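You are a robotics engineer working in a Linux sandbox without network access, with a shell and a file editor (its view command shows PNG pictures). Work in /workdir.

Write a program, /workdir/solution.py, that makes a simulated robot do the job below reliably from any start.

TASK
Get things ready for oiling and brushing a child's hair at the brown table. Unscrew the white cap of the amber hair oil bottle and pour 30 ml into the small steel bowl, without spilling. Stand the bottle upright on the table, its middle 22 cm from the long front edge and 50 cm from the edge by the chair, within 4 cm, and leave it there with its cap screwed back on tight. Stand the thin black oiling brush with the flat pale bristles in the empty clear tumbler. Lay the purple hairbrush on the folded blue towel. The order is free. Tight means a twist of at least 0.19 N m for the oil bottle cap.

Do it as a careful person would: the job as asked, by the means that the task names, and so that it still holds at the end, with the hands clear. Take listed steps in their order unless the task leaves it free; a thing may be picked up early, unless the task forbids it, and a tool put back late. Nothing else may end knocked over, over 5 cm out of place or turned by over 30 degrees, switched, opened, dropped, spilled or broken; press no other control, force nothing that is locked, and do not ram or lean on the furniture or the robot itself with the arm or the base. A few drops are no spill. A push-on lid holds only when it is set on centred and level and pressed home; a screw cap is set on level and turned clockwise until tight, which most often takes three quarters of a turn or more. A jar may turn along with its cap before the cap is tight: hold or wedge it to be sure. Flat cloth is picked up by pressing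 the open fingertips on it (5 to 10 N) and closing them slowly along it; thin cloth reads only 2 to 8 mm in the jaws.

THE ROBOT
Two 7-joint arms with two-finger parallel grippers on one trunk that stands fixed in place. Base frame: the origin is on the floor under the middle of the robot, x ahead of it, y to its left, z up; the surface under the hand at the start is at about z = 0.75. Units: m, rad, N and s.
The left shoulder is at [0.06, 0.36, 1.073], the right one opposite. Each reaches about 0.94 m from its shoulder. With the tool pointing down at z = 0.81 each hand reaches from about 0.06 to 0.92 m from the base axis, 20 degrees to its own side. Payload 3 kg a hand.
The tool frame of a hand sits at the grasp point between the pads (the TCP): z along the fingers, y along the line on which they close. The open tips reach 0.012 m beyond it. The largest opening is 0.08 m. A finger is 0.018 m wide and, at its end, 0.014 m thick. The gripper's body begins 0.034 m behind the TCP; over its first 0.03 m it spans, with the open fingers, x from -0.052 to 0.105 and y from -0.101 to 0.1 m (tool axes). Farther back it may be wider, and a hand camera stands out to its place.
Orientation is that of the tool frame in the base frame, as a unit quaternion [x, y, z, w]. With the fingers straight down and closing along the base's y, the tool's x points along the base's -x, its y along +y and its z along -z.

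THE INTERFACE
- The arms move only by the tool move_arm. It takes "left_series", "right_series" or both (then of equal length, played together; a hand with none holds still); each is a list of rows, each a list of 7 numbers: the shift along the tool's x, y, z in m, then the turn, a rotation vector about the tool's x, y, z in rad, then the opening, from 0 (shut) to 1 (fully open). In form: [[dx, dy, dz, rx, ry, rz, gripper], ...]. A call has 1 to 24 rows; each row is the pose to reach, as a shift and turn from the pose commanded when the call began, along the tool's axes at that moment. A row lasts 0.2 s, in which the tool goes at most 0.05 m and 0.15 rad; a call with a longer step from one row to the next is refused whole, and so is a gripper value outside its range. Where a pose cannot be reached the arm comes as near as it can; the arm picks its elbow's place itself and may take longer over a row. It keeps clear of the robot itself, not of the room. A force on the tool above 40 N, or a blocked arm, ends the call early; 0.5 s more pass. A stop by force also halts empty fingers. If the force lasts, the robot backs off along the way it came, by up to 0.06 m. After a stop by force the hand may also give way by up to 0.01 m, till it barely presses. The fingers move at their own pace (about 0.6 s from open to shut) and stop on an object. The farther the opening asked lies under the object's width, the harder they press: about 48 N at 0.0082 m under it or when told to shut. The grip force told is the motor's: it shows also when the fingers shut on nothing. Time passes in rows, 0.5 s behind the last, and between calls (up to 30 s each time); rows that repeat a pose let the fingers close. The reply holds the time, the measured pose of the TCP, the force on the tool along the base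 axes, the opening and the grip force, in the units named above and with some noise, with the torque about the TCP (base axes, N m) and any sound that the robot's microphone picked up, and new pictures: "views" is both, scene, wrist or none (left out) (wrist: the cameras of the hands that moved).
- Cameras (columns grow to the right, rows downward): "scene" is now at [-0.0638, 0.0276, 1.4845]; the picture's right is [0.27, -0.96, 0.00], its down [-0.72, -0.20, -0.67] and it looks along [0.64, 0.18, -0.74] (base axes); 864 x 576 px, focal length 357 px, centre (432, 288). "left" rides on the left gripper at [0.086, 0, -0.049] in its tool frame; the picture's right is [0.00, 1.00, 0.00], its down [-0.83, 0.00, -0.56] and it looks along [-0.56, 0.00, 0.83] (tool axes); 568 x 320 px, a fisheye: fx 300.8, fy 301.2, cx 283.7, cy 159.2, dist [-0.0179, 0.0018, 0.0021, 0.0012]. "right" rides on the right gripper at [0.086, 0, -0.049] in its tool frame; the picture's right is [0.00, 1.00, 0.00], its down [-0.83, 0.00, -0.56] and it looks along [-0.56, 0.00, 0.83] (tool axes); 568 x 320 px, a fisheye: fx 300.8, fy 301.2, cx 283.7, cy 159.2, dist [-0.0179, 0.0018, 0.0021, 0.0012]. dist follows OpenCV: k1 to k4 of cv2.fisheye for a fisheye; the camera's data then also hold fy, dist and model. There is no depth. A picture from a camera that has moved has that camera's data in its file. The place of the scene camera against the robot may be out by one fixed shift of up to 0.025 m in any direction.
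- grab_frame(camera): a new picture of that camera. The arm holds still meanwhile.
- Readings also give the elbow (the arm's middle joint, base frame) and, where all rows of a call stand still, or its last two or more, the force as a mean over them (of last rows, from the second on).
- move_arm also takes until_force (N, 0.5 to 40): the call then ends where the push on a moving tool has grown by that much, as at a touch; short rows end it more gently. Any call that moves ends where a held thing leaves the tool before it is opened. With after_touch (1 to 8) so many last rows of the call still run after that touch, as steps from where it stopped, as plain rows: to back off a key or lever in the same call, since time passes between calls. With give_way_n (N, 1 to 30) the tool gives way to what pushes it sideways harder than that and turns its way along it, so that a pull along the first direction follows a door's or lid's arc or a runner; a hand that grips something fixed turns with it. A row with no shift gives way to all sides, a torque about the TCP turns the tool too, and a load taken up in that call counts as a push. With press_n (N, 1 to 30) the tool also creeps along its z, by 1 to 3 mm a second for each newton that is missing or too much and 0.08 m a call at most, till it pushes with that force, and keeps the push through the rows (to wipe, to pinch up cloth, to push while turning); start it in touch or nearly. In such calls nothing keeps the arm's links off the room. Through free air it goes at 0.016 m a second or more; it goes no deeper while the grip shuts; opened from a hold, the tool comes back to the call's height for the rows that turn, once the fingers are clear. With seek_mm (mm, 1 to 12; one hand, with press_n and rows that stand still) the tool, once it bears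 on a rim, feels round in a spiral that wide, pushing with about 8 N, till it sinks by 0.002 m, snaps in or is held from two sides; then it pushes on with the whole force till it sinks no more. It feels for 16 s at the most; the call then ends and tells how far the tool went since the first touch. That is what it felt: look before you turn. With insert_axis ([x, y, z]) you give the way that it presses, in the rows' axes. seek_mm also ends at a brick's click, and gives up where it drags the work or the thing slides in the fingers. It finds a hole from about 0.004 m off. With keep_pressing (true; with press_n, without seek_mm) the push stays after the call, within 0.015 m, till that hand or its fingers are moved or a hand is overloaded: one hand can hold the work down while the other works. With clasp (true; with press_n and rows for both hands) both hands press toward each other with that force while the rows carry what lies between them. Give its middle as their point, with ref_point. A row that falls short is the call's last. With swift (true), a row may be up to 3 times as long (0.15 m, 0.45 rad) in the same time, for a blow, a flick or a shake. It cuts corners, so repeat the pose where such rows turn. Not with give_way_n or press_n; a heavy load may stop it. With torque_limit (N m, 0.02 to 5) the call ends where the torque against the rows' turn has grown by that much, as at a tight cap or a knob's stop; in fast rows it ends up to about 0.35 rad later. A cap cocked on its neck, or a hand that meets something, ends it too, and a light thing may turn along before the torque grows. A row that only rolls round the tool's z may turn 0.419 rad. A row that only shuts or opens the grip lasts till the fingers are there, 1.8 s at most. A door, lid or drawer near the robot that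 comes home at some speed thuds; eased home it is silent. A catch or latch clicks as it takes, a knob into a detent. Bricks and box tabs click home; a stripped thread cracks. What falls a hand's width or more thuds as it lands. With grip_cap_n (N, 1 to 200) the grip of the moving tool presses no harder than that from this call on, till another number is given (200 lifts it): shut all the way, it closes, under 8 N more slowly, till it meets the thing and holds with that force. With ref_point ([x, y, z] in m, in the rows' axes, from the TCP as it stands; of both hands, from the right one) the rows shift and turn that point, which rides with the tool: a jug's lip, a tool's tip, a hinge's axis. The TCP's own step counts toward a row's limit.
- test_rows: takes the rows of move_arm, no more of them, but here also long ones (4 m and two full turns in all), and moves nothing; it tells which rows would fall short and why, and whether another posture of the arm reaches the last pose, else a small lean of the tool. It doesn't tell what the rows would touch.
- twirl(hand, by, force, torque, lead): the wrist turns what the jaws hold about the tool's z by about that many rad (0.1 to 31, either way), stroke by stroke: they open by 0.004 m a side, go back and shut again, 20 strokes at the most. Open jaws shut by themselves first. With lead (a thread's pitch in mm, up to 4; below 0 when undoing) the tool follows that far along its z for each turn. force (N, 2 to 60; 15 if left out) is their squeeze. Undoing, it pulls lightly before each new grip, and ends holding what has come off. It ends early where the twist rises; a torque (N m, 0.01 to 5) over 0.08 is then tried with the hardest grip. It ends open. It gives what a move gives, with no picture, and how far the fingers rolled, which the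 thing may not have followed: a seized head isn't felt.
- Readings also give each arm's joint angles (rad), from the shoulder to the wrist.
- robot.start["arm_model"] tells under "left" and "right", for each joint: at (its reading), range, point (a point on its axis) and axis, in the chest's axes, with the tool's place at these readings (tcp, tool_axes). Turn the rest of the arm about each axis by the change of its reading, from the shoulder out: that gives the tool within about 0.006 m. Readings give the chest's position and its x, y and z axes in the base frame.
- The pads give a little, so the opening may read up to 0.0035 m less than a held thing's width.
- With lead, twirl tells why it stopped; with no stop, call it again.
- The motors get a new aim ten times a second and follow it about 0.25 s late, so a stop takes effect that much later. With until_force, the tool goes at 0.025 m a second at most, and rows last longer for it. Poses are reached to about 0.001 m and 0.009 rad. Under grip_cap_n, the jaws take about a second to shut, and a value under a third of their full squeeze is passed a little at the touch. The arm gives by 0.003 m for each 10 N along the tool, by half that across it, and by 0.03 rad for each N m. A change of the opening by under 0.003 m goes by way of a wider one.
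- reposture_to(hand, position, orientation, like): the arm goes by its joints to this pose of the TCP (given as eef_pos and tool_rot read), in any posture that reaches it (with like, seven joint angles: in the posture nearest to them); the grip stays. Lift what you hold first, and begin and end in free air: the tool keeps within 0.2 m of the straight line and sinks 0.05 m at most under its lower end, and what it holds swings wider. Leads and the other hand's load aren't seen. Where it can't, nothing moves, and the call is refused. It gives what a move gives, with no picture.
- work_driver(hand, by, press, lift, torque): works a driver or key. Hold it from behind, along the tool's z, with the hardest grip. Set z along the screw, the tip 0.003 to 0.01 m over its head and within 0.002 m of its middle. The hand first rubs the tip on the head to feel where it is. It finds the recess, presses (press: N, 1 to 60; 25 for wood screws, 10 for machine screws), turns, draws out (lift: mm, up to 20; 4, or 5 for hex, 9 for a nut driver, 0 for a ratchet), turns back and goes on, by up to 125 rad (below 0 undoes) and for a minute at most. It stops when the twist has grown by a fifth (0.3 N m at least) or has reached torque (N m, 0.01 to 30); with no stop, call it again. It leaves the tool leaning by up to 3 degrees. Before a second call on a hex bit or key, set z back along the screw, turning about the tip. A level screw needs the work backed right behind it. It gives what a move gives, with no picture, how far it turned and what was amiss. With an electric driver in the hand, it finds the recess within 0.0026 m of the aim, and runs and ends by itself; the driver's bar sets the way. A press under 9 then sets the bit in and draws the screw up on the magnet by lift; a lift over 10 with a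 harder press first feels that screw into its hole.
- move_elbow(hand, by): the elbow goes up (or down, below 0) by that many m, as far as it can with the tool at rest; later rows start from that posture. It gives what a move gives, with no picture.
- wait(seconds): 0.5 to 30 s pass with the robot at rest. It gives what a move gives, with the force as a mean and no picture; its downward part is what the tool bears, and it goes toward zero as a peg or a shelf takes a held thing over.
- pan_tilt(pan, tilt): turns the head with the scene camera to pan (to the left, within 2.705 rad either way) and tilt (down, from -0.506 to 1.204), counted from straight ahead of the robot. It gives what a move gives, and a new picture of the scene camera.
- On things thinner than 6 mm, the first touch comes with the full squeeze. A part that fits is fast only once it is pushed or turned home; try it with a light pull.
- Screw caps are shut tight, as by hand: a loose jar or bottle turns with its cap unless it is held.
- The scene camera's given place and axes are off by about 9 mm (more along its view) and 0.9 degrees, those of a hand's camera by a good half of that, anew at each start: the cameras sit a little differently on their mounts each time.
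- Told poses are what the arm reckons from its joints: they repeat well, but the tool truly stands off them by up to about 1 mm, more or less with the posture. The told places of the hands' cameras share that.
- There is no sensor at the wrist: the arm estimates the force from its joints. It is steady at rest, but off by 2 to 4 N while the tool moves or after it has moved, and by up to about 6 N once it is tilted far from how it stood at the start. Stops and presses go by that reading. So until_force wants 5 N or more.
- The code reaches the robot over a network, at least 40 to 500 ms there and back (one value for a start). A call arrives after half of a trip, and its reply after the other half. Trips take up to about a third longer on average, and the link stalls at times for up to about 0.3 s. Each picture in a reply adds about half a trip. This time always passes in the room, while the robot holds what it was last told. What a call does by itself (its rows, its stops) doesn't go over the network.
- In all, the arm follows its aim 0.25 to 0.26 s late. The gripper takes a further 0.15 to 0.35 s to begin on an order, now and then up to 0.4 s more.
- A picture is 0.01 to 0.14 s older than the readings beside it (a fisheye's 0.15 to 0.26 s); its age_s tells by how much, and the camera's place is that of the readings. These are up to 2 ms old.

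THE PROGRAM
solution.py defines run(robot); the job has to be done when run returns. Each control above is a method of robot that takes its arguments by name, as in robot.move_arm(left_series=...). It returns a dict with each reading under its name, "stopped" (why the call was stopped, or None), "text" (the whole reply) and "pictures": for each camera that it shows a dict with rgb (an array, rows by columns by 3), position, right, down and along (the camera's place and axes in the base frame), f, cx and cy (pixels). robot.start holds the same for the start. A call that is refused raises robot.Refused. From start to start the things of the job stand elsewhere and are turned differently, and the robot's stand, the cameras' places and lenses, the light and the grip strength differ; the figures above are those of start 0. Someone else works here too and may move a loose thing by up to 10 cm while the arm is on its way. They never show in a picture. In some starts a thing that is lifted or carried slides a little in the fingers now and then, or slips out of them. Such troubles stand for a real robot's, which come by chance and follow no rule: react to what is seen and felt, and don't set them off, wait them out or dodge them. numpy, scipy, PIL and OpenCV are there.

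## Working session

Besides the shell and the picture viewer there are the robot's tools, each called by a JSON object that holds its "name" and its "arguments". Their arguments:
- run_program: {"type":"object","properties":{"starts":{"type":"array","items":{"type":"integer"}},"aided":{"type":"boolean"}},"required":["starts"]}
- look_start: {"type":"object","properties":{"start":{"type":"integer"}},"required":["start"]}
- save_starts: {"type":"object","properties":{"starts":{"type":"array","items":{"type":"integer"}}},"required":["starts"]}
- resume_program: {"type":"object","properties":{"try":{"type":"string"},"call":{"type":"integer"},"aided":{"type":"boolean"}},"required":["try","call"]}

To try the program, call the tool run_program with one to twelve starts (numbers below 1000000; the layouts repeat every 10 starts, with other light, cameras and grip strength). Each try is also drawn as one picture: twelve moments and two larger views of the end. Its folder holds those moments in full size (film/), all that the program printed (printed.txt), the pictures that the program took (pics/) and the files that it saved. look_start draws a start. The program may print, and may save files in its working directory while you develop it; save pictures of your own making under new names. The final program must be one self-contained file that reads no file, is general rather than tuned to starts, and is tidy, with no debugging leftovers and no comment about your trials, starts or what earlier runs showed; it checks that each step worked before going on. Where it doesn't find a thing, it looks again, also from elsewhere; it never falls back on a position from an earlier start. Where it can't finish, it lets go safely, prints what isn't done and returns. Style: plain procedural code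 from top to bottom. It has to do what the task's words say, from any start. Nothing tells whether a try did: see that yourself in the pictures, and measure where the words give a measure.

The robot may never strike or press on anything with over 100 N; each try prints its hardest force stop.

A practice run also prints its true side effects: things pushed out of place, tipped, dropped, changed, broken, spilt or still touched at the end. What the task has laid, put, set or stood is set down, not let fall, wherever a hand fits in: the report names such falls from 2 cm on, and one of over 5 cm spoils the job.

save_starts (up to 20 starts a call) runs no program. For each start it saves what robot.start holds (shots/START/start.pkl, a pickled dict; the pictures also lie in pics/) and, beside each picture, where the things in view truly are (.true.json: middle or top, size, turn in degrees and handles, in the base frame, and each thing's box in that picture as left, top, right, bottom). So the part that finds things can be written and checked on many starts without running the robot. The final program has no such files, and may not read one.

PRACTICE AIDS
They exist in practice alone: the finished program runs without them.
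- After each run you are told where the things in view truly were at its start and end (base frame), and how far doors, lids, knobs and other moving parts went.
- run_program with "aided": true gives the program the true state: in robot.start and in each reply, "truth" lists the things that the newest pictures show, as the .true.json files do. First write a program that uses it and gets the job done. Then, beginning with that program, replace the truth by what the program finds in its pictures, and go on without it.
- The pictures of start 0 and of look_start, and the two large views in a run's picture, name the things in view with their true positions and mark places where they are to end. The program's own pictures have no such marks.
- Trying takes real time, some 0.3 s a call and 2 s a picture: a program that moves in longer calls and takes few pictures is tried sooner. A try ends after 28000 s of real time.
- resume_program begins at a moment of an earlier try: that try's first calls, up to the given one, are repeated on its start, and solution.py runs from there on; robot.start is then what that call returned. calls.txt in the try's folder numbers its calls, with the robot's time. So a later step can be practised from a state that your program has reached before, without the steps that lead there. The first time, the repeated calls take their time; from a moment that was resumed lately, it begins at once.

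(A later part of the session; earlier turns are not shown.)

```bash
cd /workdir && cat src/g_brush.py src/i_run.py devlog.py
```

```text
# ---------------------------------------------------------------- the brushes

HAIRBRUSH_PITCH = 80        # the hand leans so that its camera stays above the towel


def grasp_pose(name, along, turn, height):
    """The pose for gripping a lying thing from above, so far along it from its middle."""
    heading = PLACES[name][2]
    place = lifted(PLACES[name], height + lift_of(name, along)) + toward(heading, along)
    return place, tool(heading + turn, HAIRBRUSH_PITCH if name == 'hairbrush' else 90)


def grasp_options(name, grasps, height, opening):
    options = []
    for cost, hand, along, turn in grasps:
        place, axes = grasp_pose(name, along, turn, height)
        gap = min(clearance(place, axes, opening, name),
                  clearance(*grasp_pose(name, along / 3, turn, height + 0.09), opening, name))
        if gap > 0.005:
            options.append((cost - 100 * gap, hand, [(lifted(place, CRUISE), axes), (place, axes)], (hand, along, turn)))
    return options


def pick_up(robot, name, grasps, height, opening, widths, forces):
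    """Picks a lying thing up with the best of the grasps (cost, hand, along, turn); gives all but its cost."""
    for _ in range(4):
        hand, along, turn = choose(robot, grasp_options(name, grasps, height, opening), 'the ' + name)
        GRIP[hand] = opening
        travel(robot, hand, *grasp_pose(name, along, turn, height + 0.17))
        if look_again(robot, hand, name):
            go(robot, hand, *grasp_pose(name, along / 3, turn, height + 0.09))
            if look_again(robot, hand, name):
                break
        park(robot, hand)
    else:
        raise Trouble(f'the {name} does not stay in its place')
    go(robot, hand, *grasp_pose(name, along, turn, height + 0.09))
    go(robot, hand, *grasp_pose(name, along, turn, height + 0.05))
    place, axes = grasp_pose(name, along, turn, height)
    propped = lift_of(name) > 0
    if lower(robot, hand, place, axes, place[2] + (0.03 if propped else 0.005)):
        go(robot, hand, pose(hand)[0] + (0.006 if propped else 0.001) * UP)
    HELD[hand] = name, pose(hand)
    for force in forces:
        gap = set_grip(robot, hand, 0, force)
    if not widths[0] < gap < widths[1]:
        set_grip(robot, hand, opening)
        raise Trouble(f'the {name} is not properly between the fingers')
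    rise(robot, hand, place[2] + 0.04, speed=0.3)
    rise(robot, hand, 0.94, speed=0.6)
    if not holding(hand):
        raise Trouble(f'the {name} has slipped out')
    del PLACES[name]
    return hand, along, turn


def on_towel(along, turn, height):
    """The pose in which the held hairbrush lies lengthwise over the middle of the towel."""
    heading = PLACES['towel'][2] + turn
    return lifted(PLACES['towel'], height) + toward(heading, along), tool(heading, HAIRBRUSH_PITCH)


def hairbrush_is_laid():
    ends = PLACES['hairbrush'][:2] + turned([(-0.06, 0), (0.07, 0)], PLACES['hairbrush'][2])
    return over_towel(ends, 0.015).all()


def carry_hairbrush(robot):
    """Takes the hairbrush from where it lies to the middle of the towel."""
    hands = HANDS if PLACES['towel'][1] < 0.22 else ['left']
    grasps = [(abs(along + 0.05) * 20 + abs(turn - 180) / 250 + (hand == 'right') * 2, hand, along, turn)
              for hand in hands for along in (-0.035, -0.05, -0.065, -0.08, -0.095) for turn in (180, 0)]
    hand, along, flip = pick_up(robot, 'hairbrush', grasps, 0.7655, 0.6, (0.016, 0.036), [200])
    along *= np.cos(np.radians(flip))
    options = [(wrist_strain(hand, *on_towel(along, turn, 0.81)), hand,
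                [on_towel(along, turn, 0.94), on_towel(along, turn, 0.81)], turn) for turn in (0, 180)]
    turn = choose(robot, options, 'the towel')
    travel(robot, hand, *on_towel(along, turn, 0.87), 0.94, speed=0.7)
    if towel_misfit(look(robot, hand)[0]) > 0.002:
        raise Trouble('the towel is no longer where it was')
    if not lower(robot, hand, *on_towel(along, turn, 0.8), 0.845):
        raise Trouble('the hairbrush has not met the towel')
    set_grip(robot, hand, 0.6)
    rise(robot, hand, 0.92, speed=0.7)
    go(robot, hand, *on_towel(0.02, turn, 1.04))
    PLACES['hairbrush'] = PLACES['towel'] + (0, 0, turn + flip)
    look_again(robot, hand, 'towel')
    look_again(robot, hand, 'hairbrush')
    park(robot, hand)


def lay_hairbrush(robot):
    need('hairbrush', 'towel')
    if not hairbrush_is_laid():
        carry_hairbrush(robot)
    if not hairbrush_is_laid():
        raise Trouble('the hairbrush does not lie on the towel')
    DONE.update(('hairbrush', 'towel'))


def watch_tumbler(robot, hand):
    """Holds a camera over the tumbler, off to its own side, and finds the tumbler with it."""
    options = []
    for cost, turn in enumerate((60, 80, 40, 100, 20)):
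        heading = bearing(hand, PLACES['tumbler']) - SIDE[hand] * turn
        spot = lifted(PLACES['tumbler'], 1.05) - toward(heading, 0.18), tool(heading, 42)
        options.append((cost, hand, [spot], spot))
    travel(robot, hand, *choose(robot, options, 'look into the tumbler'), 1.05)
    look_again(robot, hand, 'tumbler')


def in_tumbler(tip, heading, height):
    """The pose that holds the oiling brush nearly upright in the tumbler, its tip at this height."""
    axes = tool(heading, 20)
    return lifted(PLACES['tumbler'], height) - toward(heading, 0.008) - axes @ tip, axes


def carry_oiling_brush(robot):
    """Takes the oiling brush from where it lies into the tumbler, while the other hand watches."""
    grasps = [(abs(along + 0.06) * 50 + abs(turn - 180) / 5 + (hand == 'left') * 8, hand, along, turn)
              for hand in HANDS for along in (-0.06, -0.05, -0.07) for turn in range(150, 211, 10)]
    hand, along, _ = pick_up(robot, 'oiling brush', grasps, 0.7625, 0.4, (0.004, 0.02), [7, 20])
    tip = np.array([along - 0.0845, 0, 0.008])
    rise(robot, hand, 1.04, speed=0.6)
    go(robot, hand, pose(hand)[0], tool(bearing(hand, pose(hand)[0]) - SIDE[hand] * 110, 80), speed=0.7)
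    for _ in range(4):
        watch_tumbler(robot, OTHER[hand])
        VIEWS['empty tumbler'] = VIEWS['tumbler']
        options = []
        for cost, turn in enumerate((60, 75, 45, 90, 30, 105)):
            heading = bearing(hand, PLACES['tumbler']) - SIDE[hand] * turn
            poses = [in_tumbler(tip, heading, height) for height in (0.92, 0.76)]
            gap = clearance(*poses[1], 0.5, 'tumbler')
            if gap > 0.005:
                options.append((cost - 200 * gap, hand, poses, heading))
        heading = choose(robot, options, 'the tumbler')
        go(robot, hand, *in_tumbler(tip, heading, 0.92), speed=0.7)
        go(robot, hand, *in_tumbler(tip, heading, 0.87), speed=0.5)
        if look_again(robot, OTHER[hand], 'tumbler'):
            go(robot, hand, *in_tumbler(tip, heading, 0.865), speed=0.5)
            go(robot, hand, *in_tumbler(tip, heading, 0.81), touch=6)
            if match(look(robot, OTHER[hand]), 'tumbler', PLACES['tumbler'], 0.003)[1] > 0.45:
                break
        rise(robot, hand, 1.06, speed=0.5)
    else:
        raise Trouble('the tumbler does not stay in its place')
    lower(robot, hand, *in_tumbler(tip, heading, 0.758), in_tumbler(tip, heading, 0.785)[0][2])
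    set_grip(robot, hand, 0.5)
    place, axes = pose(hand)
    go(robot, hand, place - 0.05 * axes[:, 2], speed=0.4)
    park(robot, hand)


def stand_oiling_brush(robot):
    need('tumbler')
    if 'oiling brush' in PLACES or 'empty tumbler' not in VIEWS:
        need('oiling brush')
        carry_oiling_brush(robot)
    empty = VIEWS['empty tumbler']
    travel(robot, empty['hand'], empty['tcp'], empty['tool'], 1.05)
    stayed = look_again(robot, empty['hand'], 'tumbler')
    park(robot, empty['hand'])
    if not stayed or darkened(empty, VIEWS['tumbler']) < 0.04:
        raise Trouble('the oiling brush does not stand in the tumbler')
    PLACES['standing brush'] = PLACES['tumbler']
    DONE.update(('oiling brush', 'tumbler'))



# ---------------------------------------------------------------- the whole job

def put_back(robot, hand):
    """Sets a held brush down where it was picked up."""
    place, axes = HELD[hand][1]
    travel(robot, hand, place + 0.04 * UP, axes, 1.04, speed=0.6)
    lower(robot, hand, place - 0.002 * UP, axes, place[2] + 0.03)
    set_grip(robot, hand, 0.6)


def let_go(robot):
    """Brings whatever the hands hold safely to rest, and takes them out of the way."""
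    steps = (
        (lambda: holding('right') == 'bottle' and holding('left') != 'bottle' and 'cap' not in DONE, close_bottle, ()),
        (lambda: holding('left') == 'cap', put_cap_down, ()),
        (lambda: holding('right') == holding('left') == 'bottle', leave_bottle, ()),
        (lambda: holding('right') == 'bottle', take_bottle_back, ()),
        (lambda: holding('left') == 'bottle', stand_bottle, (PLACES.get('table'), 0.02)),
        (lambda: holding('right') == 'oiling brush', put_back, ('right',)),
        (lambda: holding('left') in ('hairbrush', 'oiling brush'), put_back, ('left',)),
        (lambda: not holding('right'), withdraw, ('right',)),
        (lambda: not holding('left'), withdraw, ('left',)))
    for is_due, step, arguments in steps:
        try:
            if is_due():
                step(robot, *arguments)
        except (Trouble, robot.Refused) as trouble:
            print('Trouble while letting go:', trouble)


def withdraw(robot, hand):
    set_grip(robot, hand, 0.7)
    park(robot, hand)


def run(robot):
    note(robot.start)
    GRIP.update(left=1.0, right=1.0)
    MOUNT.update(left=np.zeros(6), right=np.zeros(6))
    DONE.add('cap')
    jobs = ('hairbrush', lay_hairbrush), ('oiling brush', stand_oiling_brush), ('bottle', serve_oil)
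    surveys, stale = 0, True
    for part, job in jobs * 6:
        if part in DONE:
            continue
        try:
            if stale:
                surveys += 1
                survey(robot, surveys - 1)
                stale = False
            job(robot)
        except (Trouble, robot.Refused) as trouble:
            print('Trouble:', trouble)
            stale = True
            let_go(robot)
    undone = [words for part, words in (('hairbrush', 'the hairbrush is not on the towel'),
                                        ('oiling brush', 'the oiling brush is not in the tumbler'),
                                        ('oil', 'the oil is not poured'),
                                        ('cap', 'the cap is not screwed on'),
                                        ('bottle', 'the bottle is not on its place')) if part not in DONE]
    print('Not done: ' + '; '.join(undone) if undone else 'All done.')


# ======== development logging (never part of the final file)
import pickle, sys, time
np.set_printoptions(precision=4, suppress=True, linewidth=220)
LOG, TRUTH, OUT = [], {}, open('dev.txt', 'w')
def say(*a):
    print('%6.1f' % NOW.get('clock', 0), *a, file=OUT, flush=True)
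def caller(skip=('look', 'caller', 'mv', 'wrap', '<listcomp>', 'move', 'go', 'note', 'nt', 'rise', 'travel')):
    f, names = sys._getframe(1), []
    while f and f.f_code.co_name not in ('run', '_run') and len(names) < 2:
        if f.f_code.co_name not in skip: names.append(f.f_code.co_name)
        f = f.f_back
    return '<'.join(names)
_note, _make_view, _run = note, make_view, run
def nt(reply):
    for t in reply.get('truth') or []: TRUTH[t['name']] = t
    _note(reply)
    if reply.get('stopped'): say('STOP', caller(), reply['stopped'][:70], re.findall(r'rolled: \S+', reply['text']), NOW['left_eef_pos'], NOW['right_eef_pos'])
    if 'sound' in reply.get('text', '').lower(): say('SOUND', [l for l in reply['text'].split('\n') if 'sound' in l.lower()])
    return reply
def mv(hand, picture, readings):
    v = _make_view(hand, picture, readings)
    LOG.append(dict(tag=caller(), pics={hand: dict(picture, rgb=cv2.imencode('.png', np.asarray(picture['rgb']))[1].tobytes())}, all=dict(TRUTH),
                    now={k: x for k, x in NOW.items() if k not in ('pictures', 'truth', 'text')}, places={k: x.copy() for k, x in PLACES.items()}))
    return v
note, make_view = nt, mv
NAMES = {'towel': 'folded hand towel', 'bottle': 'hair oil bottle', 'cap': 'oil bottle cap', 'bowl': 'steel oil bowl', 'laid hairbrush': 'hairbrush'}
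def err(name, place):
    t = TRUTH.get(NAMES.get(name, name))
    return '' if t is None or place is None else 'err %s %.0f' % (np.round((place[:2] - t['centre'][:2]) * 1000, 1), wrapped(place[2] - t.get('yaw', 0)))
def spy(name, show):
    f = globals()[name]
    def wrap(*a, **k):
        t = time.process_time(); r = f(*a, **k); s = show(r, *a, **k)
        if s is not None: say('#%d' % (len(LOG) - 1), name, caller(), s, '' if time.process_time() - t < 1.5 else 'cpu %.1f' % (time.process_time() - t))
        return r
    globals()[name] = wrap
def fit_err(r, views, parts, *a):
    t = TRUTH.get('oil bottle cap' if len(parts) == 1 else 'hair oil bottle')
    top = r[0] + 0.119 * r[1][:, 2]
    return '%s tilt %s q %.2f' % (top, np.round(np.degrees(r[1][:2, 2]), 1), r[2]) + ('' if t is None else ' err %s' % np.round((top - t['centre'] - (len(parts) > 1) * 0.058 * UP) * 1000, 1))
spy('match', lambda r, v, n, c=0, h=1, lift=0: None if 0.01 < np.max(h) < 0.02 else '%s %s %.2f %s' % (n, r[0], r[1], err(n, r[0])))
spy('fit_round', lambda r, *a: fit_err(r, *a) if r[2] > 0.3 else None)
spy('calibrate', lambda r, v: '%s %s' % (r, MOUNT))
spy('choose', lambda r, robot, o, w: '%s %s of %d' % (w, r if not isinstance(r, tuple) or len(r) > 2 else (r[0], angles('left', *r)), len(o)))
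0 and spy('in_reach', lambda r, robot, hand, *g: None if r else '%s NO %s %s' % (hand, g[-1][0], angles(hand, *g[-1])))
spy('set_grip', lambda r, robot, hand, o, f=200: '%s %.2f -> %.4f %.1fN' % (hand, o, r, NOW[hand + '_grasp_force']) if o == 0 else None)
spy('read_oil', lambda r, robot: '%s tilt %.1f' % (r if r is None else round(r, 1), angles('right', *pose('right'))[1]))
spy('lower', lambda r, robot, hand, p, a, h: '%s z %.4f aim %.4f' % (r, pose(hand)[0][2], p[2]))
spy('cap_slide', lambda r, robot: '%.4f' % r)
spy('darkened', lambda r, *a: '%.3f' % r)
spy('towel_misfit', lambda r, *a: '%.5f' % r)
spy('bare_spot', lambda r, *a: str(r))
_let_go = let_go
def let_go(robot):
    say('TROUBLE', sys.exc_info()[1]); _let_go(robot)
def run(robot):
    try: (globals().get('experiment') or _run)(robot)
    finally:
        say('END', DONE); pickle.dump(LOG, open('log.pkl', 'wb'))
_print = print
def print(*a, **k):
    if 'file' in k or 'done' in str(a[0]).lower(): _print(*a, **k)
    else: say('PRINT', *a)
```

```bash
cd /workdir && cat src/h_oil.py
```

```text
# ---------------------------------------------------------------- the oil

CAP_GRIP = 0.123                            # height of the grasp point on the cap, over the bottle's base
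PASS_PLACE = np.array([0.49, -0.02, 0.915])     # where the bottle's base is when it changes hands
PASS_HEADING = 100
BODY_GRASP = PASS_PLACE + 0.032 * UP + toward(PASS_HEADING, 0.005), tool(PASS_HEADING, 0)
CAP_PLACE = np.array([0.51, 0.07])          # about where the loose cap waits
LEFT_ASIDE = np.array([0.5, 0.16, 1.09]), tool(PASS_HEADING)
AFTERFLOW = 7.0     # ml by which the pool still grows once the bottle is tipped back


def close_views(robot, base, heading):
    """Two views from different sides, with the left hand just over the top of a bottle on this base."""
    views = []
    for turn in (90 if heading < 150 else -90, 0):
        go(robot, 'left', base + 0.175 * UP, tool(heading + turn))
        views += look(robot, 'left')
    return views


def fit_bottle(robot, base, heading, freedom, slides):
    """Looks closely at the bottle's top and gives the bottle's base and axis."""
    views = close_views(robot, base, heading)
    parts = SHOULDER, CAP if 'cap' in DONE else MOUTH
    base, axes, share = max((fit_round(views, parts, base + slide, np.eye(3), freedom) for slide in slides),
                            key=lambda fit: fit[2])
    if share < 0.33:
        raise Trouble('the top of the bottle is not to be made out')
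    return base, axes[:, 2]


def fit_held_bottle(robot):
    """Where the bottle truly is in the right hand, in which it may have slid."""
    slides = [toward(PASS_HEADING, ahead) - down * UP for ahead in (0, 0.009) for down in (0, 0.007, 0.014)]
    return fit_bottle(robot, PASS_PLACE, PASS_HEADING, (0.005, 0.005, 0.005, 0.01, 0.01, 0), slides)


def grip_top(robot, base, axis, name):
    """Comes down with the left hand and grips the cap, or the bare neck, of a bottle on this base."""
    place = base + (CAP_GRIP if 'cap' in DONE or name == 'cap' else CAP_GRIP - 0.003) * axis
    set_grip(robot, 'left', 0.7)
    go(robot, 'left', place + 0.03 * UP, speed=0.5)
    lower(robot, 'left', place, None, place[2] + 0.004)
    HELD['left'] = name, pose('left')
    if not 0.013 < set_grip(robot, 'left', 0) < 0.029:
        set_grip(robot, 'left', 0.7)
        raise Trouble(f'the {name} is not properly between the fingers')


def top_grasp(name, spot, heading, pitch=90):
    """The left hand's pose on the top of the bottle, or on the loose cap, at this spot of the table."""
    axes = tool(heading, pitch)
    if name == 'cap':
        return lifted(spot, TABLE + 0.0115) - 0.006 * axes[:, 2], axes
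    return lifted(spot, TABLE + CAP_GRIP), axes


def heading_at(robot, name, spot, pitches=(90,), headings=range(-20, 240, 20)):
    """A heading in which the left hand can hold the bottle or the loose cap on this spot, at each pitch."""
    options = []
    for heading in headings:
        grasps = [top_grasp(name, spot, heading, pitch) for pitch in pitches]
        gap = min(clearance(*grasp, 0.7, name) for grasp in grasps)
        if gap > 0.003:
            options.append((abs(wrapped(heading - PASS_HEADING)) / 100 - 200 * gap, 'left',
                            [(lifted(spot, 1.02), grasps[0][1])] + grasps, heading))
    return choose(robot, options, 'the ' + name)


def come_over(robot, name, heights):
    """Comes down over the bottle or the loose cap with the left hand, looking anew; gives its heading."""
    need(name)
    GRIP['left'] = 0.7
    for _ in range(4):
        heading = heading_at(robot, name, PLACES[name])
        travel(robot, 'left', lifted(PLACES[name], heights[0]), tool(heading), 1.02)
        if look_again(robot, 'left', name):
            go(robot, 'left', lifted(PLACES[name], heights[1]))
            if look_again(robot, 'left', name):
                return heading
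    raise Trouble(f'the {name} does not stay in its place')


def pick_bottle(robot):
    """Lifts the standing bottle by its top with the left hand."""
    heading = come_over(robot, 'bottle', (1.02, 0.945))
    freedom = 0.005, 0.005, 0.001, 0.003, 0.003, 0
    grip_top(robot, *fit_bottle(robot, lifted(PLACES['bottle'], TABLE), heading, freedom, [0]), 'bottle')
    rise(robot, 'left', 0.91, speed=0.3)
    rise(robot, 'left', PASS_PLACE[2] + CAP_GRIP, speed=0.5)
    if not holding('left'):
        raise Trouble('the bottle has slipped out')
    del PLACES['bottle']


def pass_bottle(robot):
    """The right hand takes the bottle round its body, and the left hand lets go of it."""
    go(robot, 'left', PASS_PLACE + CAP_GRIP * UP, tool(PASS_HEADING), speed=0.5)
    place, axes = BODY_GRASP
    GRIP['right'] = 1.0
    go(robot, 'right', place - 0.16 * axes[:, 2] + 0.06 * UP, tool(PASS_HEADING + 10, 60))
    go(robot, 'right', place - 0.1 * axes[:, 2], axes)
    go(robot, 'right', place, speed=0.5)
    HELD['right'] = 'bottle', pose('right')
    if not 0.035 < set_grip(robot, 'right', 0) < 0.048:
        leave_bottle(robot)
        raise Trouble('the right hand has not got the bottle')
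    set_grip(robot, 'left', 0.7)
    rise(robot, 'left', PASS_PLACE[2] + 0.175, speed=0.5)


def pick_fallen_bottle(robot):
    """Lifts the lying bottle with the right hand, round its body, and turns it upright."""
    grasps = [(abs(turn), 'right', -0.029, turn) for turn in range(-30, 31, 10)]
    pick_up(robot, 'fallen bottle', grasps, 0.767, 0.9, (0.035, 0.048), [200])
    HELD['right'] = 'bottle', pose('right')
    rise(robot, 'right', CRUISE, speed=0.5)
    go(robot, 'right', np.array([0.5, -0.15, CRUISE]), tool(PASS_HEADING + 30, 80), speed=0.6)
    bring_bottle_back(robot)


def leave_bottle(robot):
    """The right hand opens and draws back from the bottle."""
    set_grip(robot, 'right', 1.0)
    place, axes = pose('right')
    go(robot, 'right', place - 0.1 * axes[:, 2], speed=0.6)
    go(robot, 'right', place - 0.16 * axes[:, 2] + 0.06 * UP, tool(PASS_HEADING + 10, 60))
    park(robot, 'right')


def unscrew_cap(robot, base, axis):
    """Takes the cap off the held bottle with the left hand."""
    for force in (40, 55, 60):
        grip_top(robot, base, axis, 'cap')
        if 'come off' in str(note(robot.twirl(hand='left', by=-12, force=force, lead=-3))['stopped']):
            DONE.discard('cap')
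            PLACES['cap'] = np.r_[CAP_PLACE, 0]
            if not go(robot, 'left', pose('left')[0] + 0.03 * UP, touch=10):
                return
        set_grip(robot, 'left', 0.7)
        rise(robot, 'left', PASS_PLACE[2] + 0.175, speed=0.5)
    raise Trouble('the cap does not come off')


def bare_spot(views, near, reach):
    """A spot of bare wood within reach of a place, well away from the things on the table."""
    cells = grid(near, reach + 0.04, 0.005)
    wood = cv2.blur(fused(views, 'wood', cells, TABLE)[..., 0], (5, 5))
    wood = cv2.erode(wood, np.ones((13, 13)))[8:-8, 8:-8].ravel()
    spots = cells[8:-8, 8:-8].reshape(-1, 2)
    room = np.linalg.norm(spots[:, None] - solid_points('cap')[:, :2], axis=2).min(1)
    return spots[np.argmax(wood + 10 * np.minimum(room, 0.12) - 2 * np.linalg.norm(spots - near, axis=1))]


def hold_bottle_aside(robot, y):
    """Takes the right hand, with the bottle upright, well clear of the left hand's work at this y."""
    place = np.r_[BODY_GRASP[0][0], min(y - 0.26, -0.2), BODY_GRASP[0][2]]
    if holding('right') and pose('right')[0][1] > place[1]:
        go(robot, 'right', place, BODY_GRASP[1], speed=0.5)


def cap_spot(robot):
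    """Looks for a bare spot where the cap can be set down."""
    hold_bottle_aside(robot, CAP_PLACE[1])
    spot = bare_spot(look(robot, 'left'), CAP_PLACE, 0.09)
    hold_bottle_aside(robot, spot[1])
    return spot


def set_cap_down(robot, spot, heading, pitch, height):
    PLACES['cap'] = np.r_[spot, 0]
    travel(robot, 'left', lifted(spot, 0.8), tool(heading, pitch), height, speed=0.6)
    lower(robot, 'left', lifted(spot, 0.76), None, 0.785)
    set_grip(robot, 'left', 0.6)
    rise(robot, 'left', 0.83, speed=0.4)


def put_cap_down(robot):
    """Stands the cap on the table, where it waits during the pouring."""
    travel(robot, 'left', *LEFT_ASIDE, 1.05, speed=0.5)
    spot = cap_spot(robot)
    set_cap_down(robot, spot, heading_at(robot, 'cap', spot), 90, 1.02)


def topple_cap(robot, headings):
    """Topples the cap forward by a quarter turn, onto a free spot; gives the heading in which it fell.

    The fingers lean one way to take it and the other way to set it down.  Where there is no room
    to lean, the cap is only moved.
    """
    travel(robot, 'left', *LEFT_ASIDE, 1.05)
    spot = cap_spot(robot)
    landing = heading_at(robot, 'cap', spot, (114, 50))
    options = []
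    for cost, heading in headings:
        for pitch in (50, 90):
            place, axes = top_grasp('cap', PLACES['cap'], heading, pitch)
            gap = clearance(place, axes, 0.6, 'cap')
            if gap > 0.003:
                options.append((cost + pitch / 10 - 100 * gap, 'left',
                                [(lifted(place, CRUISE), axes), (place, axes)], (place, axes, pitch)))
    place, axes, pitch = choose(robot, options, 'the cap')
    GRIP['left'] = 0.6
    travel(robot, 'left', place + 0.04 * UP, axes)
    lower(robot, 'left', place, axes, place[2] + 0.004)
    HELD['left'] = 'turning cap', pose('left')
    if not 0.018 < set_grip(robot, 'left', 0) < 0.029:
        raise Trouble('the cap is not properly between the fingers')
    rise(robot, 'left', 0.8, speed=0.3)
    set_cap_down(robot, spot, landing, 114 if pitch == 50 else 90, 0.86)
    return landing


def fetch_cap(robot):
    """Picks the loose cap up from the table with the left hand, open end down."""
    need('cap')
    hold_bottle_aside(robot, PLACES['cap'][1])
    heading = come_over(robot, 'cap', (0.98, 0.85))
    base = lifted(PLACES['cap'], TABLE - 0.108)
    views = close_views(robot, base, heading)
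    base, axes, share = fit_round(views, (CAP,), base, np.eye(3), (0.005, 0.005, 0.001, 0, 0, 0))
    if share < 0.5:
        raise Trouble('the cap is not to be made out')
    grip_top(robot, base, UP, 'cap')
    rise(robot, 'left', 0.8, speed=0.3)
    rise(robot, 'left', 1.0, speed=0.6)


def pouring_pose(lip, heading, tilt):
    """The right hand's pose that tilts the bottle with its lip over the bowl."""
    axes = tool(heading, tilt)
    height = 0.823 + max(0.0, 0.122 * np.cos(np.radians(tilt)) - 0.01)
    return lifted(PLACES['bowl'], height) - toward(heading, 0.005) - axes @ lip, axes


def set_up_pouring(robot, lip, distance):
    """Brings the bottle over the bowl and the left camera opposite; gives the heading, or None if the bowl moved."""
    def back(heading):
        place, axes = pouring_pose(lip, heading, 45)
        return place + 0.07 * UP - toward(heading, 0.07), axes

    options = []
    for cost, heading in enumerate((105, 120, 90, 135, 75, 150)):
        poses = [back(heading), pouring_pose(lip, heading, 70), pouring_pose(lip, heading, 100)]
        if clearance(*poses[1], 0.55, 'bowl') > 0.01:
            options.append((cost, 'right', poses, heading))
    heading = choose(robot, options, 'the bowl')
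    go(robot, 'right', *back(heading), speed=0.5)
    options = []
    for cost, (side, pitch) in enumerate(((0, 98), (-20, 98), (20, 98), (0, 110), (-40, 98), (40, 98))):
        camera = lifted(PLACES['bowl'], 0.765 + 1.11 * distance) + toward(heading + side, distance)
        axes = tool(heading + side, pitch)
        place = camera - axes @ (0.086, 0, -0.049)
        options.append((cost, 'left', [(place + 0.08 * UP, axes), (place, axes)], (place, axes)))
    place, axes = choose(robot, options, 'look into the bowl')
    go(robot, 'left', place + 0.08 * UP, axes)
    if not look_again(robot, 'left', 'bowl'):
        return None
    go(robot, 'right', *pouring_pose(lip, heading, 70), speed=0.4)
    if not in_reach(robot, 'left', (place, axes)):
        return None
    go(robot, 'left', place, axes, speed=0.5)
    ready = look_again(robot, 'left', 'bowl') and in_reach(robot, 'right', pouring_pose(lip, heading, 100))
    return heading if ready else None


def read_oil(robot):
    """The oil in the bowl as the left camera shows it now; None if the bowl is not in its place."""
    view = make_view('left', robot.grab_frame(camera='left')['pictures']['left'], NOW)
    centre = fit_bowl(view, PLACES['bowl'][:2])
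    return None if centre is None else oil_in_bowl(view, centre)


def pour_until_enough(robot, lip, heading):
    """Pours in bouts, and reads the settled pool after each; tells whether the bowl stayed in sight."""
    tilt = 81.0
    for _ in range(6):
        note(robot.wait(seconds=1.5))
        oil = read_oil(robot)
        if oil is None:
            return False
        if oil > OIL_WANTED - 2.5:
            DONE.update(('oil', 'bowl'))
            return True
        go(robot, 'right', *pouring_pose(lip, heading, tilt), speed=0.25)
        then = NOW['clock']
        while True:
            step = min(0.8, (0.5 if oil < 1 else 0.25) * (NOW['clock'] - then))
            tilt, then = tilt + step, NOW['clock']
            go(robot, 'right', *pouring_pose(lip, heading, tilt))
            oil = read_oil(robot)
            if oil is None or oil > OIL_WANTED - AFTERFLOW or tilt > 100:
                break
        go(robot, 'right', *pouring_pose(lip, heading, 70), speed=0.6)
        if tilt > 100:
            break
    raise Trouble('the oil in the bowl does not come to the amount wanted')


def pour_oil(robot, lip):
    for attempt in range(5):
        travel(robot, 'left', *LEFT_ASIDE, 1.05)
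        heading = set_up_pouring(robot, lip, 0.17 + 0.015 * attempt)
        if heading is not None and pour_until_enough(robot, lip, heading):
            return
    raise Trouble('the bowl does not stay in sight')


def right_bottle(robot):
    """Takes the left hand aside, and brings the bottle in the right hand upright at its carrying height."""
    travel(robot, 'left', *LEFT_ASIDE, 1.05, speed=0.6)
    heading, tilt, _ = angles('right', *pose('right'))
    place = lifted(pose('right')[0], BODY_GRASP[0][2])
    if tilt > 30:
        go(robot, 'right', place, tool(heading, 30), speed=0.4)
    go(robot, 'right', place, BODY_GRASP[1], speed=0.5)


def bring_bottle_back(robot):
    """Takes the bottle in the right hand to where the left hand can reach its top."""
    if np.linalg.norm(pose('right')[0] - BODY_GRASP[0]) > 0.005:
        right_bottle(robot)
        go(robot, 'right', *BODY_GRASP, speed=0.5)
        go(robot, 'right', *BODY_GRASP)


def cap_slide(robot):
    """How far the cap has slid down in the left hand."""
    views = look(robot, 'left')
    base = pose('left')[0] - CAP_GRIP * UP
    fits = [fit_round(views, (CAP,), base - slide * UP, np.eye(3), (0.001, 0.001, 0.005, 0, 0, 0), (0.003, 0.0015, 0.001))
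            for slide in (0, 0.005, 0.01)]
    return base[2] - max(fits, key=lambda fit: fit[2])[0][2]


def screw_cap_on(robot):
    """Sets the cap in the left hand on the held bottle and screws it tight."""
    bring_bottle_back(robot)
    for _ in range(4):
        travel(robot, 'left', *LEFT_ASIDE, 1.05, speed=0.5)
        slide = cap_slide(robot)
        base, axis = fit_held_bottle(robot)
        seat = base + (CAP_GRIP + slide) * axis
        go(robot, 'left', seat + 0.04 * UP, speed=0.7)
        go(robot, 'left', seat + 0.02 * UP, speed=0.3)
        if not lower(robot, 'left', seat - 0.004 * UP, None, seat[2] + 0.025) or pose('left')[0][2] > seat[2] + 0.01:
            rise(robot, 'left', PASS_PLACE[2] + 0.175, speed=0.3)
            continue
        if slide > 0.003:
            set_grip(robot, 'left', 0.45)
            go(robot, 'left', pose('left')[0] - slide * UP, speed=0.3)
        reply = note(robot.twirl(hand='left', by=12, force=30, lead=3, torque=0.3))
        set_grip(robot, 'left', 0.7)
        rise(robot, 'left', PASS_PLACE[2] + 0.175, speed=0.5)
        rolled = re.search(r'rolled: (\S+)', reply['text'])
        if 'torque asked' in str(reply['stopped']) and rolled and float(rolled.group(1)) > 2:
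            DONE.add('cap')
            del PLACES['cap']
            return
        unscrew_cap(robot, base, axis)
    raise Trouble('the cap does not go back on')


def take_bottle_back(robot):
    """The left hand takes the bottle by its top, and the right hand lets go of it."""
    bring_bottle_back(robot)
    grip_top(robot, *fit_held_bottle(robot), 'bottle')
    leave_bottle(robot)


def stand_bottle(robot, near, reach):
    """Stands the bottle, which hangs from the left hand, on the freest spot within reach of a place."""
    spots = grid(near, reach, reach / 4).reshape(-1, 2)
    away = np.linalg.norm(spots - near[:2], axis=1)
    room = np.linalg.norm(spots[:, None] - solid_points('bottle')[:, :2], axis=2).min(1)
    best = np.argmax(np.minimum(room, 0.05) - 0.3 * away - (away > reach))
    if room[best] < 0.026:
        raise Trouble('there is no room for the bottle')
    place = lifted(spots[best], TABLE + CAP_GRIP)
    axes = tool(heading_at(robot, 'bottle', place))
    travel(robot, 'left', place + 0.04 * UP, axes, PASS_PLACE[2] + CAP_GRIP, speed=0.5)
    if not lower(robot, 'left', place - 0.006 * UP, axes, place[2] + 0.022):
        raise Trouble('the bottle has not met the table')
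    set_grip(robot, 'left', 0.7)
    rise(robot, 'left', 0.99, speed=0.5)
    PLACES['bottle'] = np.r_[spots[best], 0]
    look_again(robot, 'left', 'bottle')


def open_and_pour(robot):
    """Takes the cap off the bottle in the right hand and pours, from wherever that has got to."""
    if holding('left') == 'cap':
        put_cap_down(robot)
    bring_bottle_back(robot)
    base, axis = fit_held_bottle(robot)
    place, axes = pose('right')
    lip = (base + 0.122 * axis + toward(PASS_HEADING, 0.008) - place) @ axes
    if 'cap' in DONE:
        unscrew_cap(robot, base, axis)
        put_cap_down(robot)
    pour_oil(robot, lip)


def close_bottle(robot):
    """Puts the cap, wherever it is, back on the bottle in the right hand."""
    for attempt in range(4):
        try:
            if holding('left') != 'cap':
                right_bottle(robot)
                if attempt > 0 or 'cap' not in PLACES:
                    hold_bottle_aside(robot, -0.05)
                    find(look_around(robot, ['left'], attempt), 'cap')
                fetch_cap(robot)
            return screw_cap_on(robot)
        except Trouble as trouble:
            if not holding('right'):
                raise
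            print('Trouble:', trouble)
    raise Trouble('the bottle is still open')


def serve_oil(robot):
    need('table', 'bowl')
    if 'fallen bottle' in PLACES:
        pick_fallen_bottle(robot)
    else:
        pick_bottle(robot)
        if not {'oil', 'cap'} <= DONE:
            pass_bottle(robot)
    for attempt in range(3):
        try:
            if 'oil' not in DONE:
                open_and_pour(robot)
        except Trouble as trouble:
            if attempt == 2 or not holding('right'):
                raise
            print('Trouble:', trouble)
    if 'cap' not in DONE:
        close_bottle(robot)
    if holding('right'):
        take_bottle_back(robot)
    stand_bottle(robot, PLACES['table'], 0.02)
    park(robot, 'left')
    if np.linalg.norm(PLACES['bottle'][:2] - PLACES['table'][:2]) > 0.027:
        raise Trouble('the bottle does not stand on its place')
    DONE.add('bottle')
```

```bash
cd /workdir && cat t31.py x5.py dev.py ed.py dl.sh show.py build.sh && ls runs
```

```text
from dev import *
import sys
def filled(m):
    out=np.zeros(m.shape,np.uint8)
    cv2.drawContours(out,cv2.findContours((m>0.3).astype(np.uint8),cv2.RETR_EXTERNAL,cv2.CHAIN_APPROX_SIMPLE)[0],-1,1,-1)
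    return out.astype(np.float32)
def W(V):
    for v in V: v['white']=filled(v['bristly'])
    return V
LOOKS['cap']=([0],0.5,[('white',0.77,np.r_[ring(0.004,8),ring(0.009,16)],1.0),('white',0.77,ring(0.021),-1.0)])
def t(name,V,c):
    c=np.array(c[:2]); a=match(W(V),'cap',c,0.012); b=match(V,'cap',(0.56,0),(0.26,0.55))
    for v in V: cv2.circle(v['hidden'],project(v,lifted(c,0.76)).astype(int).tolist(),30,1,-1)
    f=match(V,'cap',(0.56,0),(0.26,0.55))
    print(name,'near %.2f'%a[1],np.round((a[0][:2]-c)*1000),'best',b[0][:2],'%.2f'%b[1],'other',f[0][:2],'%.2f'%f[1])
L=load('runs/015_start1'); cal('runs/015_start1')
t('up-search',views(L[69:74]),(0.461,0.153)); t('up-search2',views(L[74:79]),(0.461,0.153)); t('up-one',views(L[68:69]),(0.461,0.153))
i=[k for k,l in enumerate(L) if l['tag']=='look_around<survey'][20:30]; t('up-survey',views([L[k] for k in i]),(0.461,0.153))
L=load('runs/017_start1')
for i in (1,2): V=views(L[i:i+1]); t('up%d'%i,V,V[0]['truth']['oil bottle cap']['centre'])
L=load('runs/018_start1')
for i in (3,4,9,10,15,16,21,22,27,28): V=views(L[i:i+1]); T=V[0]['truth']['oil bottle cap']; t('%d t%d'%(i,T['tilt']),V,T['centre'])
def setup(robot,run,i,done):
    L=pickle.load(open('/workdir/runs/'+run+'/log.pkl','rb')); PLACES.update(L[i]['places']); MOUNT.update(zip(HANDS,np.load('/workdir/runs/'+run+'/mount.npy'))); DONE.update(done)
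    note(robot.wait(seconds=0.5))
def experiment(robot):
    MOUNT.update(left=np.array([-0.002 , 0.0006, -0.0095, 0.0052, -0.0053, -0.0025]), right=np.zeros(6)); GRIP.update(left=0.7,right=0)
    note(robot.wait(seconds=0.5)); HELD['right']='bottle',pose('right')
    PLACES.update(towel=np.array([0.402,0.295,103]),hairbrush=np.array([0.364,0.013,91]),tumbler=np.array([0.707,0.118,0]),bowl=np.array([0.499,-0.317,0]))
    hold_bottle_aside(robot,-0.05)
    def cap():
        look(robot,'left'); return np.array(TRUTH['oil bottle cap']['centre'])
    def shots(h):
        go(robot,'left',lifted(pose('left')[0],0.98),tool(h)); c=cap()
        for z,hh in ((0.98,h),(0.85,h),(0.817,h-90),(0.817,h)):
            go(robot,'left',lifted(c,z),tool(hh)); look(robot,'left')
        say(TRUTH['oil bottle cap'])
    cap(); PLACES['cap']=np.r_[0.461,0.153,0]; h=None
    for i in range(5):
        t=TRUTH['oil bottle cap']; PLACES['cap']=np.r_[t['centre'][:2],0]
        h=topple_cap(robot,[(0,h)] if h is not None else [(0,a) for a in range(-20,240,20)]); say('landing',h); shots(100)
import pickle, time, sys, glob, os
from mont import mont
for f in sorted(glob.glob('/workdir/src/[a-d]_*.py')): exec(compile(open(f).read(),f,'exec'))
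np.set_printoptions(precision=4,suppress=True,linewidth=200)
def zero(): MOUNT.update(left=np.zeros(6),right=np.zeros(6))
zero()
OLD=['runs/006_start0']+[f'runs/007_start{s}' for s in range(1,10)]
def load(d): return pickle.load(open(d+'/log.pkl','rb'))
def views(L,*tags):
    out=[]
    for l in L:
        if l['tag'] in tags or not tags:
            for c,p in l['pics'].items():
                if c=='scene': continue
                v=make_view(c,dict(p,rgb=cv2.imdecode(np.frombuffer(p['rgb'],np.uint8),1)),l['now']); v['tag']=l['tag']; v['truth']=l.get('all'); v['now']=l['now']; out.append(v)
    return out
def cal(d,L=None):
    f=d+'/mount.npy'; zero()
    if not os.path.exists(f): calibrate(views(L or load(d),'survey')); np.save(f,np.array([MOUNT[h] for h in HANDS]))
    MOUNT.update(zip(HANDS,np.load(f)))
def bgr(a): return np.ascontiguousarray(np.clip(a[...,::-1],0,255).astype(np.uint8))
def dots(im,px,col=(0,255,0),k=1):
    for p in np.reshape(px,(-1,2)): cv2.circle(im,(int(round(((p[0]+.5)*k-.5)*8)),int(round(((p[1]+.5)*k-.5)*8))),8,col,-1,cv2.LINE_AA,3)
def sub(f,a,b):
    f='/workdir/src/'+[x for x in __import__('os').listdir('/workdir/src') if x.startswith(f)][0]
    s=open(f).read(); assert s.count(a)==1,(f,a,s.count(a)); open(f,'w').write(s.replace(a,b))
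def fn(f,name,new):
    import re,os
    f='/workdir/src/'+[x for x in os.listdir('/workdir/src') if x.startswith(f)][0]
    s=open(f).read(); m=re.search(r'^def '+name+r'\(.*?(?=^\S|\Z)',s,re.S|re.M); 
    body=re.search(r'^def '+name+r'\(.*\n(?:(?:[ \t].*)?\n)*',s,re.M); old=body.group(0); tail=len(old)-len(old.rstrip('\n'))
    open(f,'w').write(s.replace(old,(new.strip('\n')+'\n'*tail) if new.strip() else ''))
#!/bin/sh
# short dev log of a run: dl.sh RUN [from-time]
awk -v t0=${2:-0} '$1>=t0' runs/$1*/dev.txt | sed -e 's/<genexpr><//; s/<[a-z_]*//; s/  */ /g; s/\[ /[/g; s/stopped in row //; s/the force on the tool changed by as much/touch/' | awk '{k=$2 $3; if(k==p && $3=="fit_round") next; p=k; print}' | cut -c1-${W:-150}
from dev import *
d=sys.argv[1] if '/' in sys.argv[1] else glob.glob('runs/'+sys.argv[1]+'*')[0]; L=load(d); cols=int(sys.argv[2]); ims=[]
for a in sys.argv[3:]:
    for i in (range(int(a.split('-')[0]),int(a.split('-')[1])+1) if '-' in a else [int(a)]):
        v=views([L[i]])[0]; im=bgr(v['rgb']); cv2.putText(im,'%d %s'%(i,v['tag'][:30]),(4,14),0,0.5,(0,255,0),1); ims.append(im)
mont(ims,cols=cols,w=min(568,1500//cols))
#!/bin/sh
cd /workdir; cat src/*.py > solution.py
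for f in "$@"; do cat $f >> solution.py; done
python3 -c "import ast;ast.parse(open('solution.py').read())"; python3 -m pyflakes solution.py 2>/dev/null | head; wc -l solution.py
002_start1
003_start4
004_start4
005_start4
006_start0
007_start1
007_start2
007_start3
007_start4
007_start5
007_start6
007_start7
007_start8
007_start9
008_start5
009_start0
010_start0
011_start0
012_start0
013_start0
014_start1
014_start2
015_start1
015_start2
015_start3
016_start3
017_start1
018_start1
```

```bash
cd /workdir && sed -e "s/^LOOKS\['cap'\].*/LOOKS['cap']=([0],0.5,[('white',0.77,np.r_[ring(0.004,8),ring(0.009,16)],0.6),('white',0.77,ring(0.021),-0.6),('wood',TABLE,ring(0.03),0.4)])/" t31.py > t32.py && time python3 t32.py
```

```text
up-search near 0.43 [-1. -4.] best [0.624 0.247] 0.67 other [0.624 0.247] 0.67
up-search2 near 0.57 [-1. -4.] best [0.623 0.246] 0.71 other [0.623 0.246] 0.71
up-one near 0.49 [2. 1.] best [ 0.31  -0.124] 0.59 other [ 0.31  -0.124] 0.59
up-survey near 0.66 [ 0. -3.] best [0.623 0.245] 0.70 other [0.623 0.245] 0.70
up1 near 0.67 [ 3. -2.] best [0.464 0.151] 0.67 other [ 0.369 -0.086] 0.51
up2 near 0.86 [ 2. -2.] best [0.463 0.151] 0.86 other [0.593 0.151] 0.46
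3 t90 near 1.00 [2. 0.] best [0.522 0.061] 1.00 other [ 0.367 -0.101] 0.49
4 t90 near 0.97 [1. 1.] best [0.521 0.062] 0.97 other [0.682 0.131] 0.62
9 t180 near 1.00 [0. 2.] best [ 0.511 -0.009] 1.00 other [ 0.512 -0.314] 0.73
10 t180 near 1.00 [-1. -1.] best [ 0.51  -0.012] 1.00 other [0.319 0.004] 0.58
15 t90 near 0.99 [1. 0.] best [0.52  0.081] 0.99 other [0.33  0.111] 0.58
16 t90 near 0.99 [0. 0.] best [0.519 0.081] 0.99 other [0.34  0.119] 0.64
21 t0 near 1.00 [-1.  0.] best [0.516 0.019] 1.00 other [0.708 0.093] 0.59
22 t0 near 1.00 [ 0. -1.] best [0.517 0.018] 1.00 other [0.671 0.098] 0.61
27 t90 near 1.00 [ 0. -1.] best [0.535 0.079] 1.00 other [0.33 0.11] 0.61
28 t90 near 1.00 [ 0. -1.] best [0.535 0.079] 1.00 other [0.685 0.131] 0.52
real	0m7.410s
user	0m5.500s
sys	0m0.864s
```

```bash
cd /workdir && python3 show.py 015_start1 3 68-76
```

```text
(no output)
```

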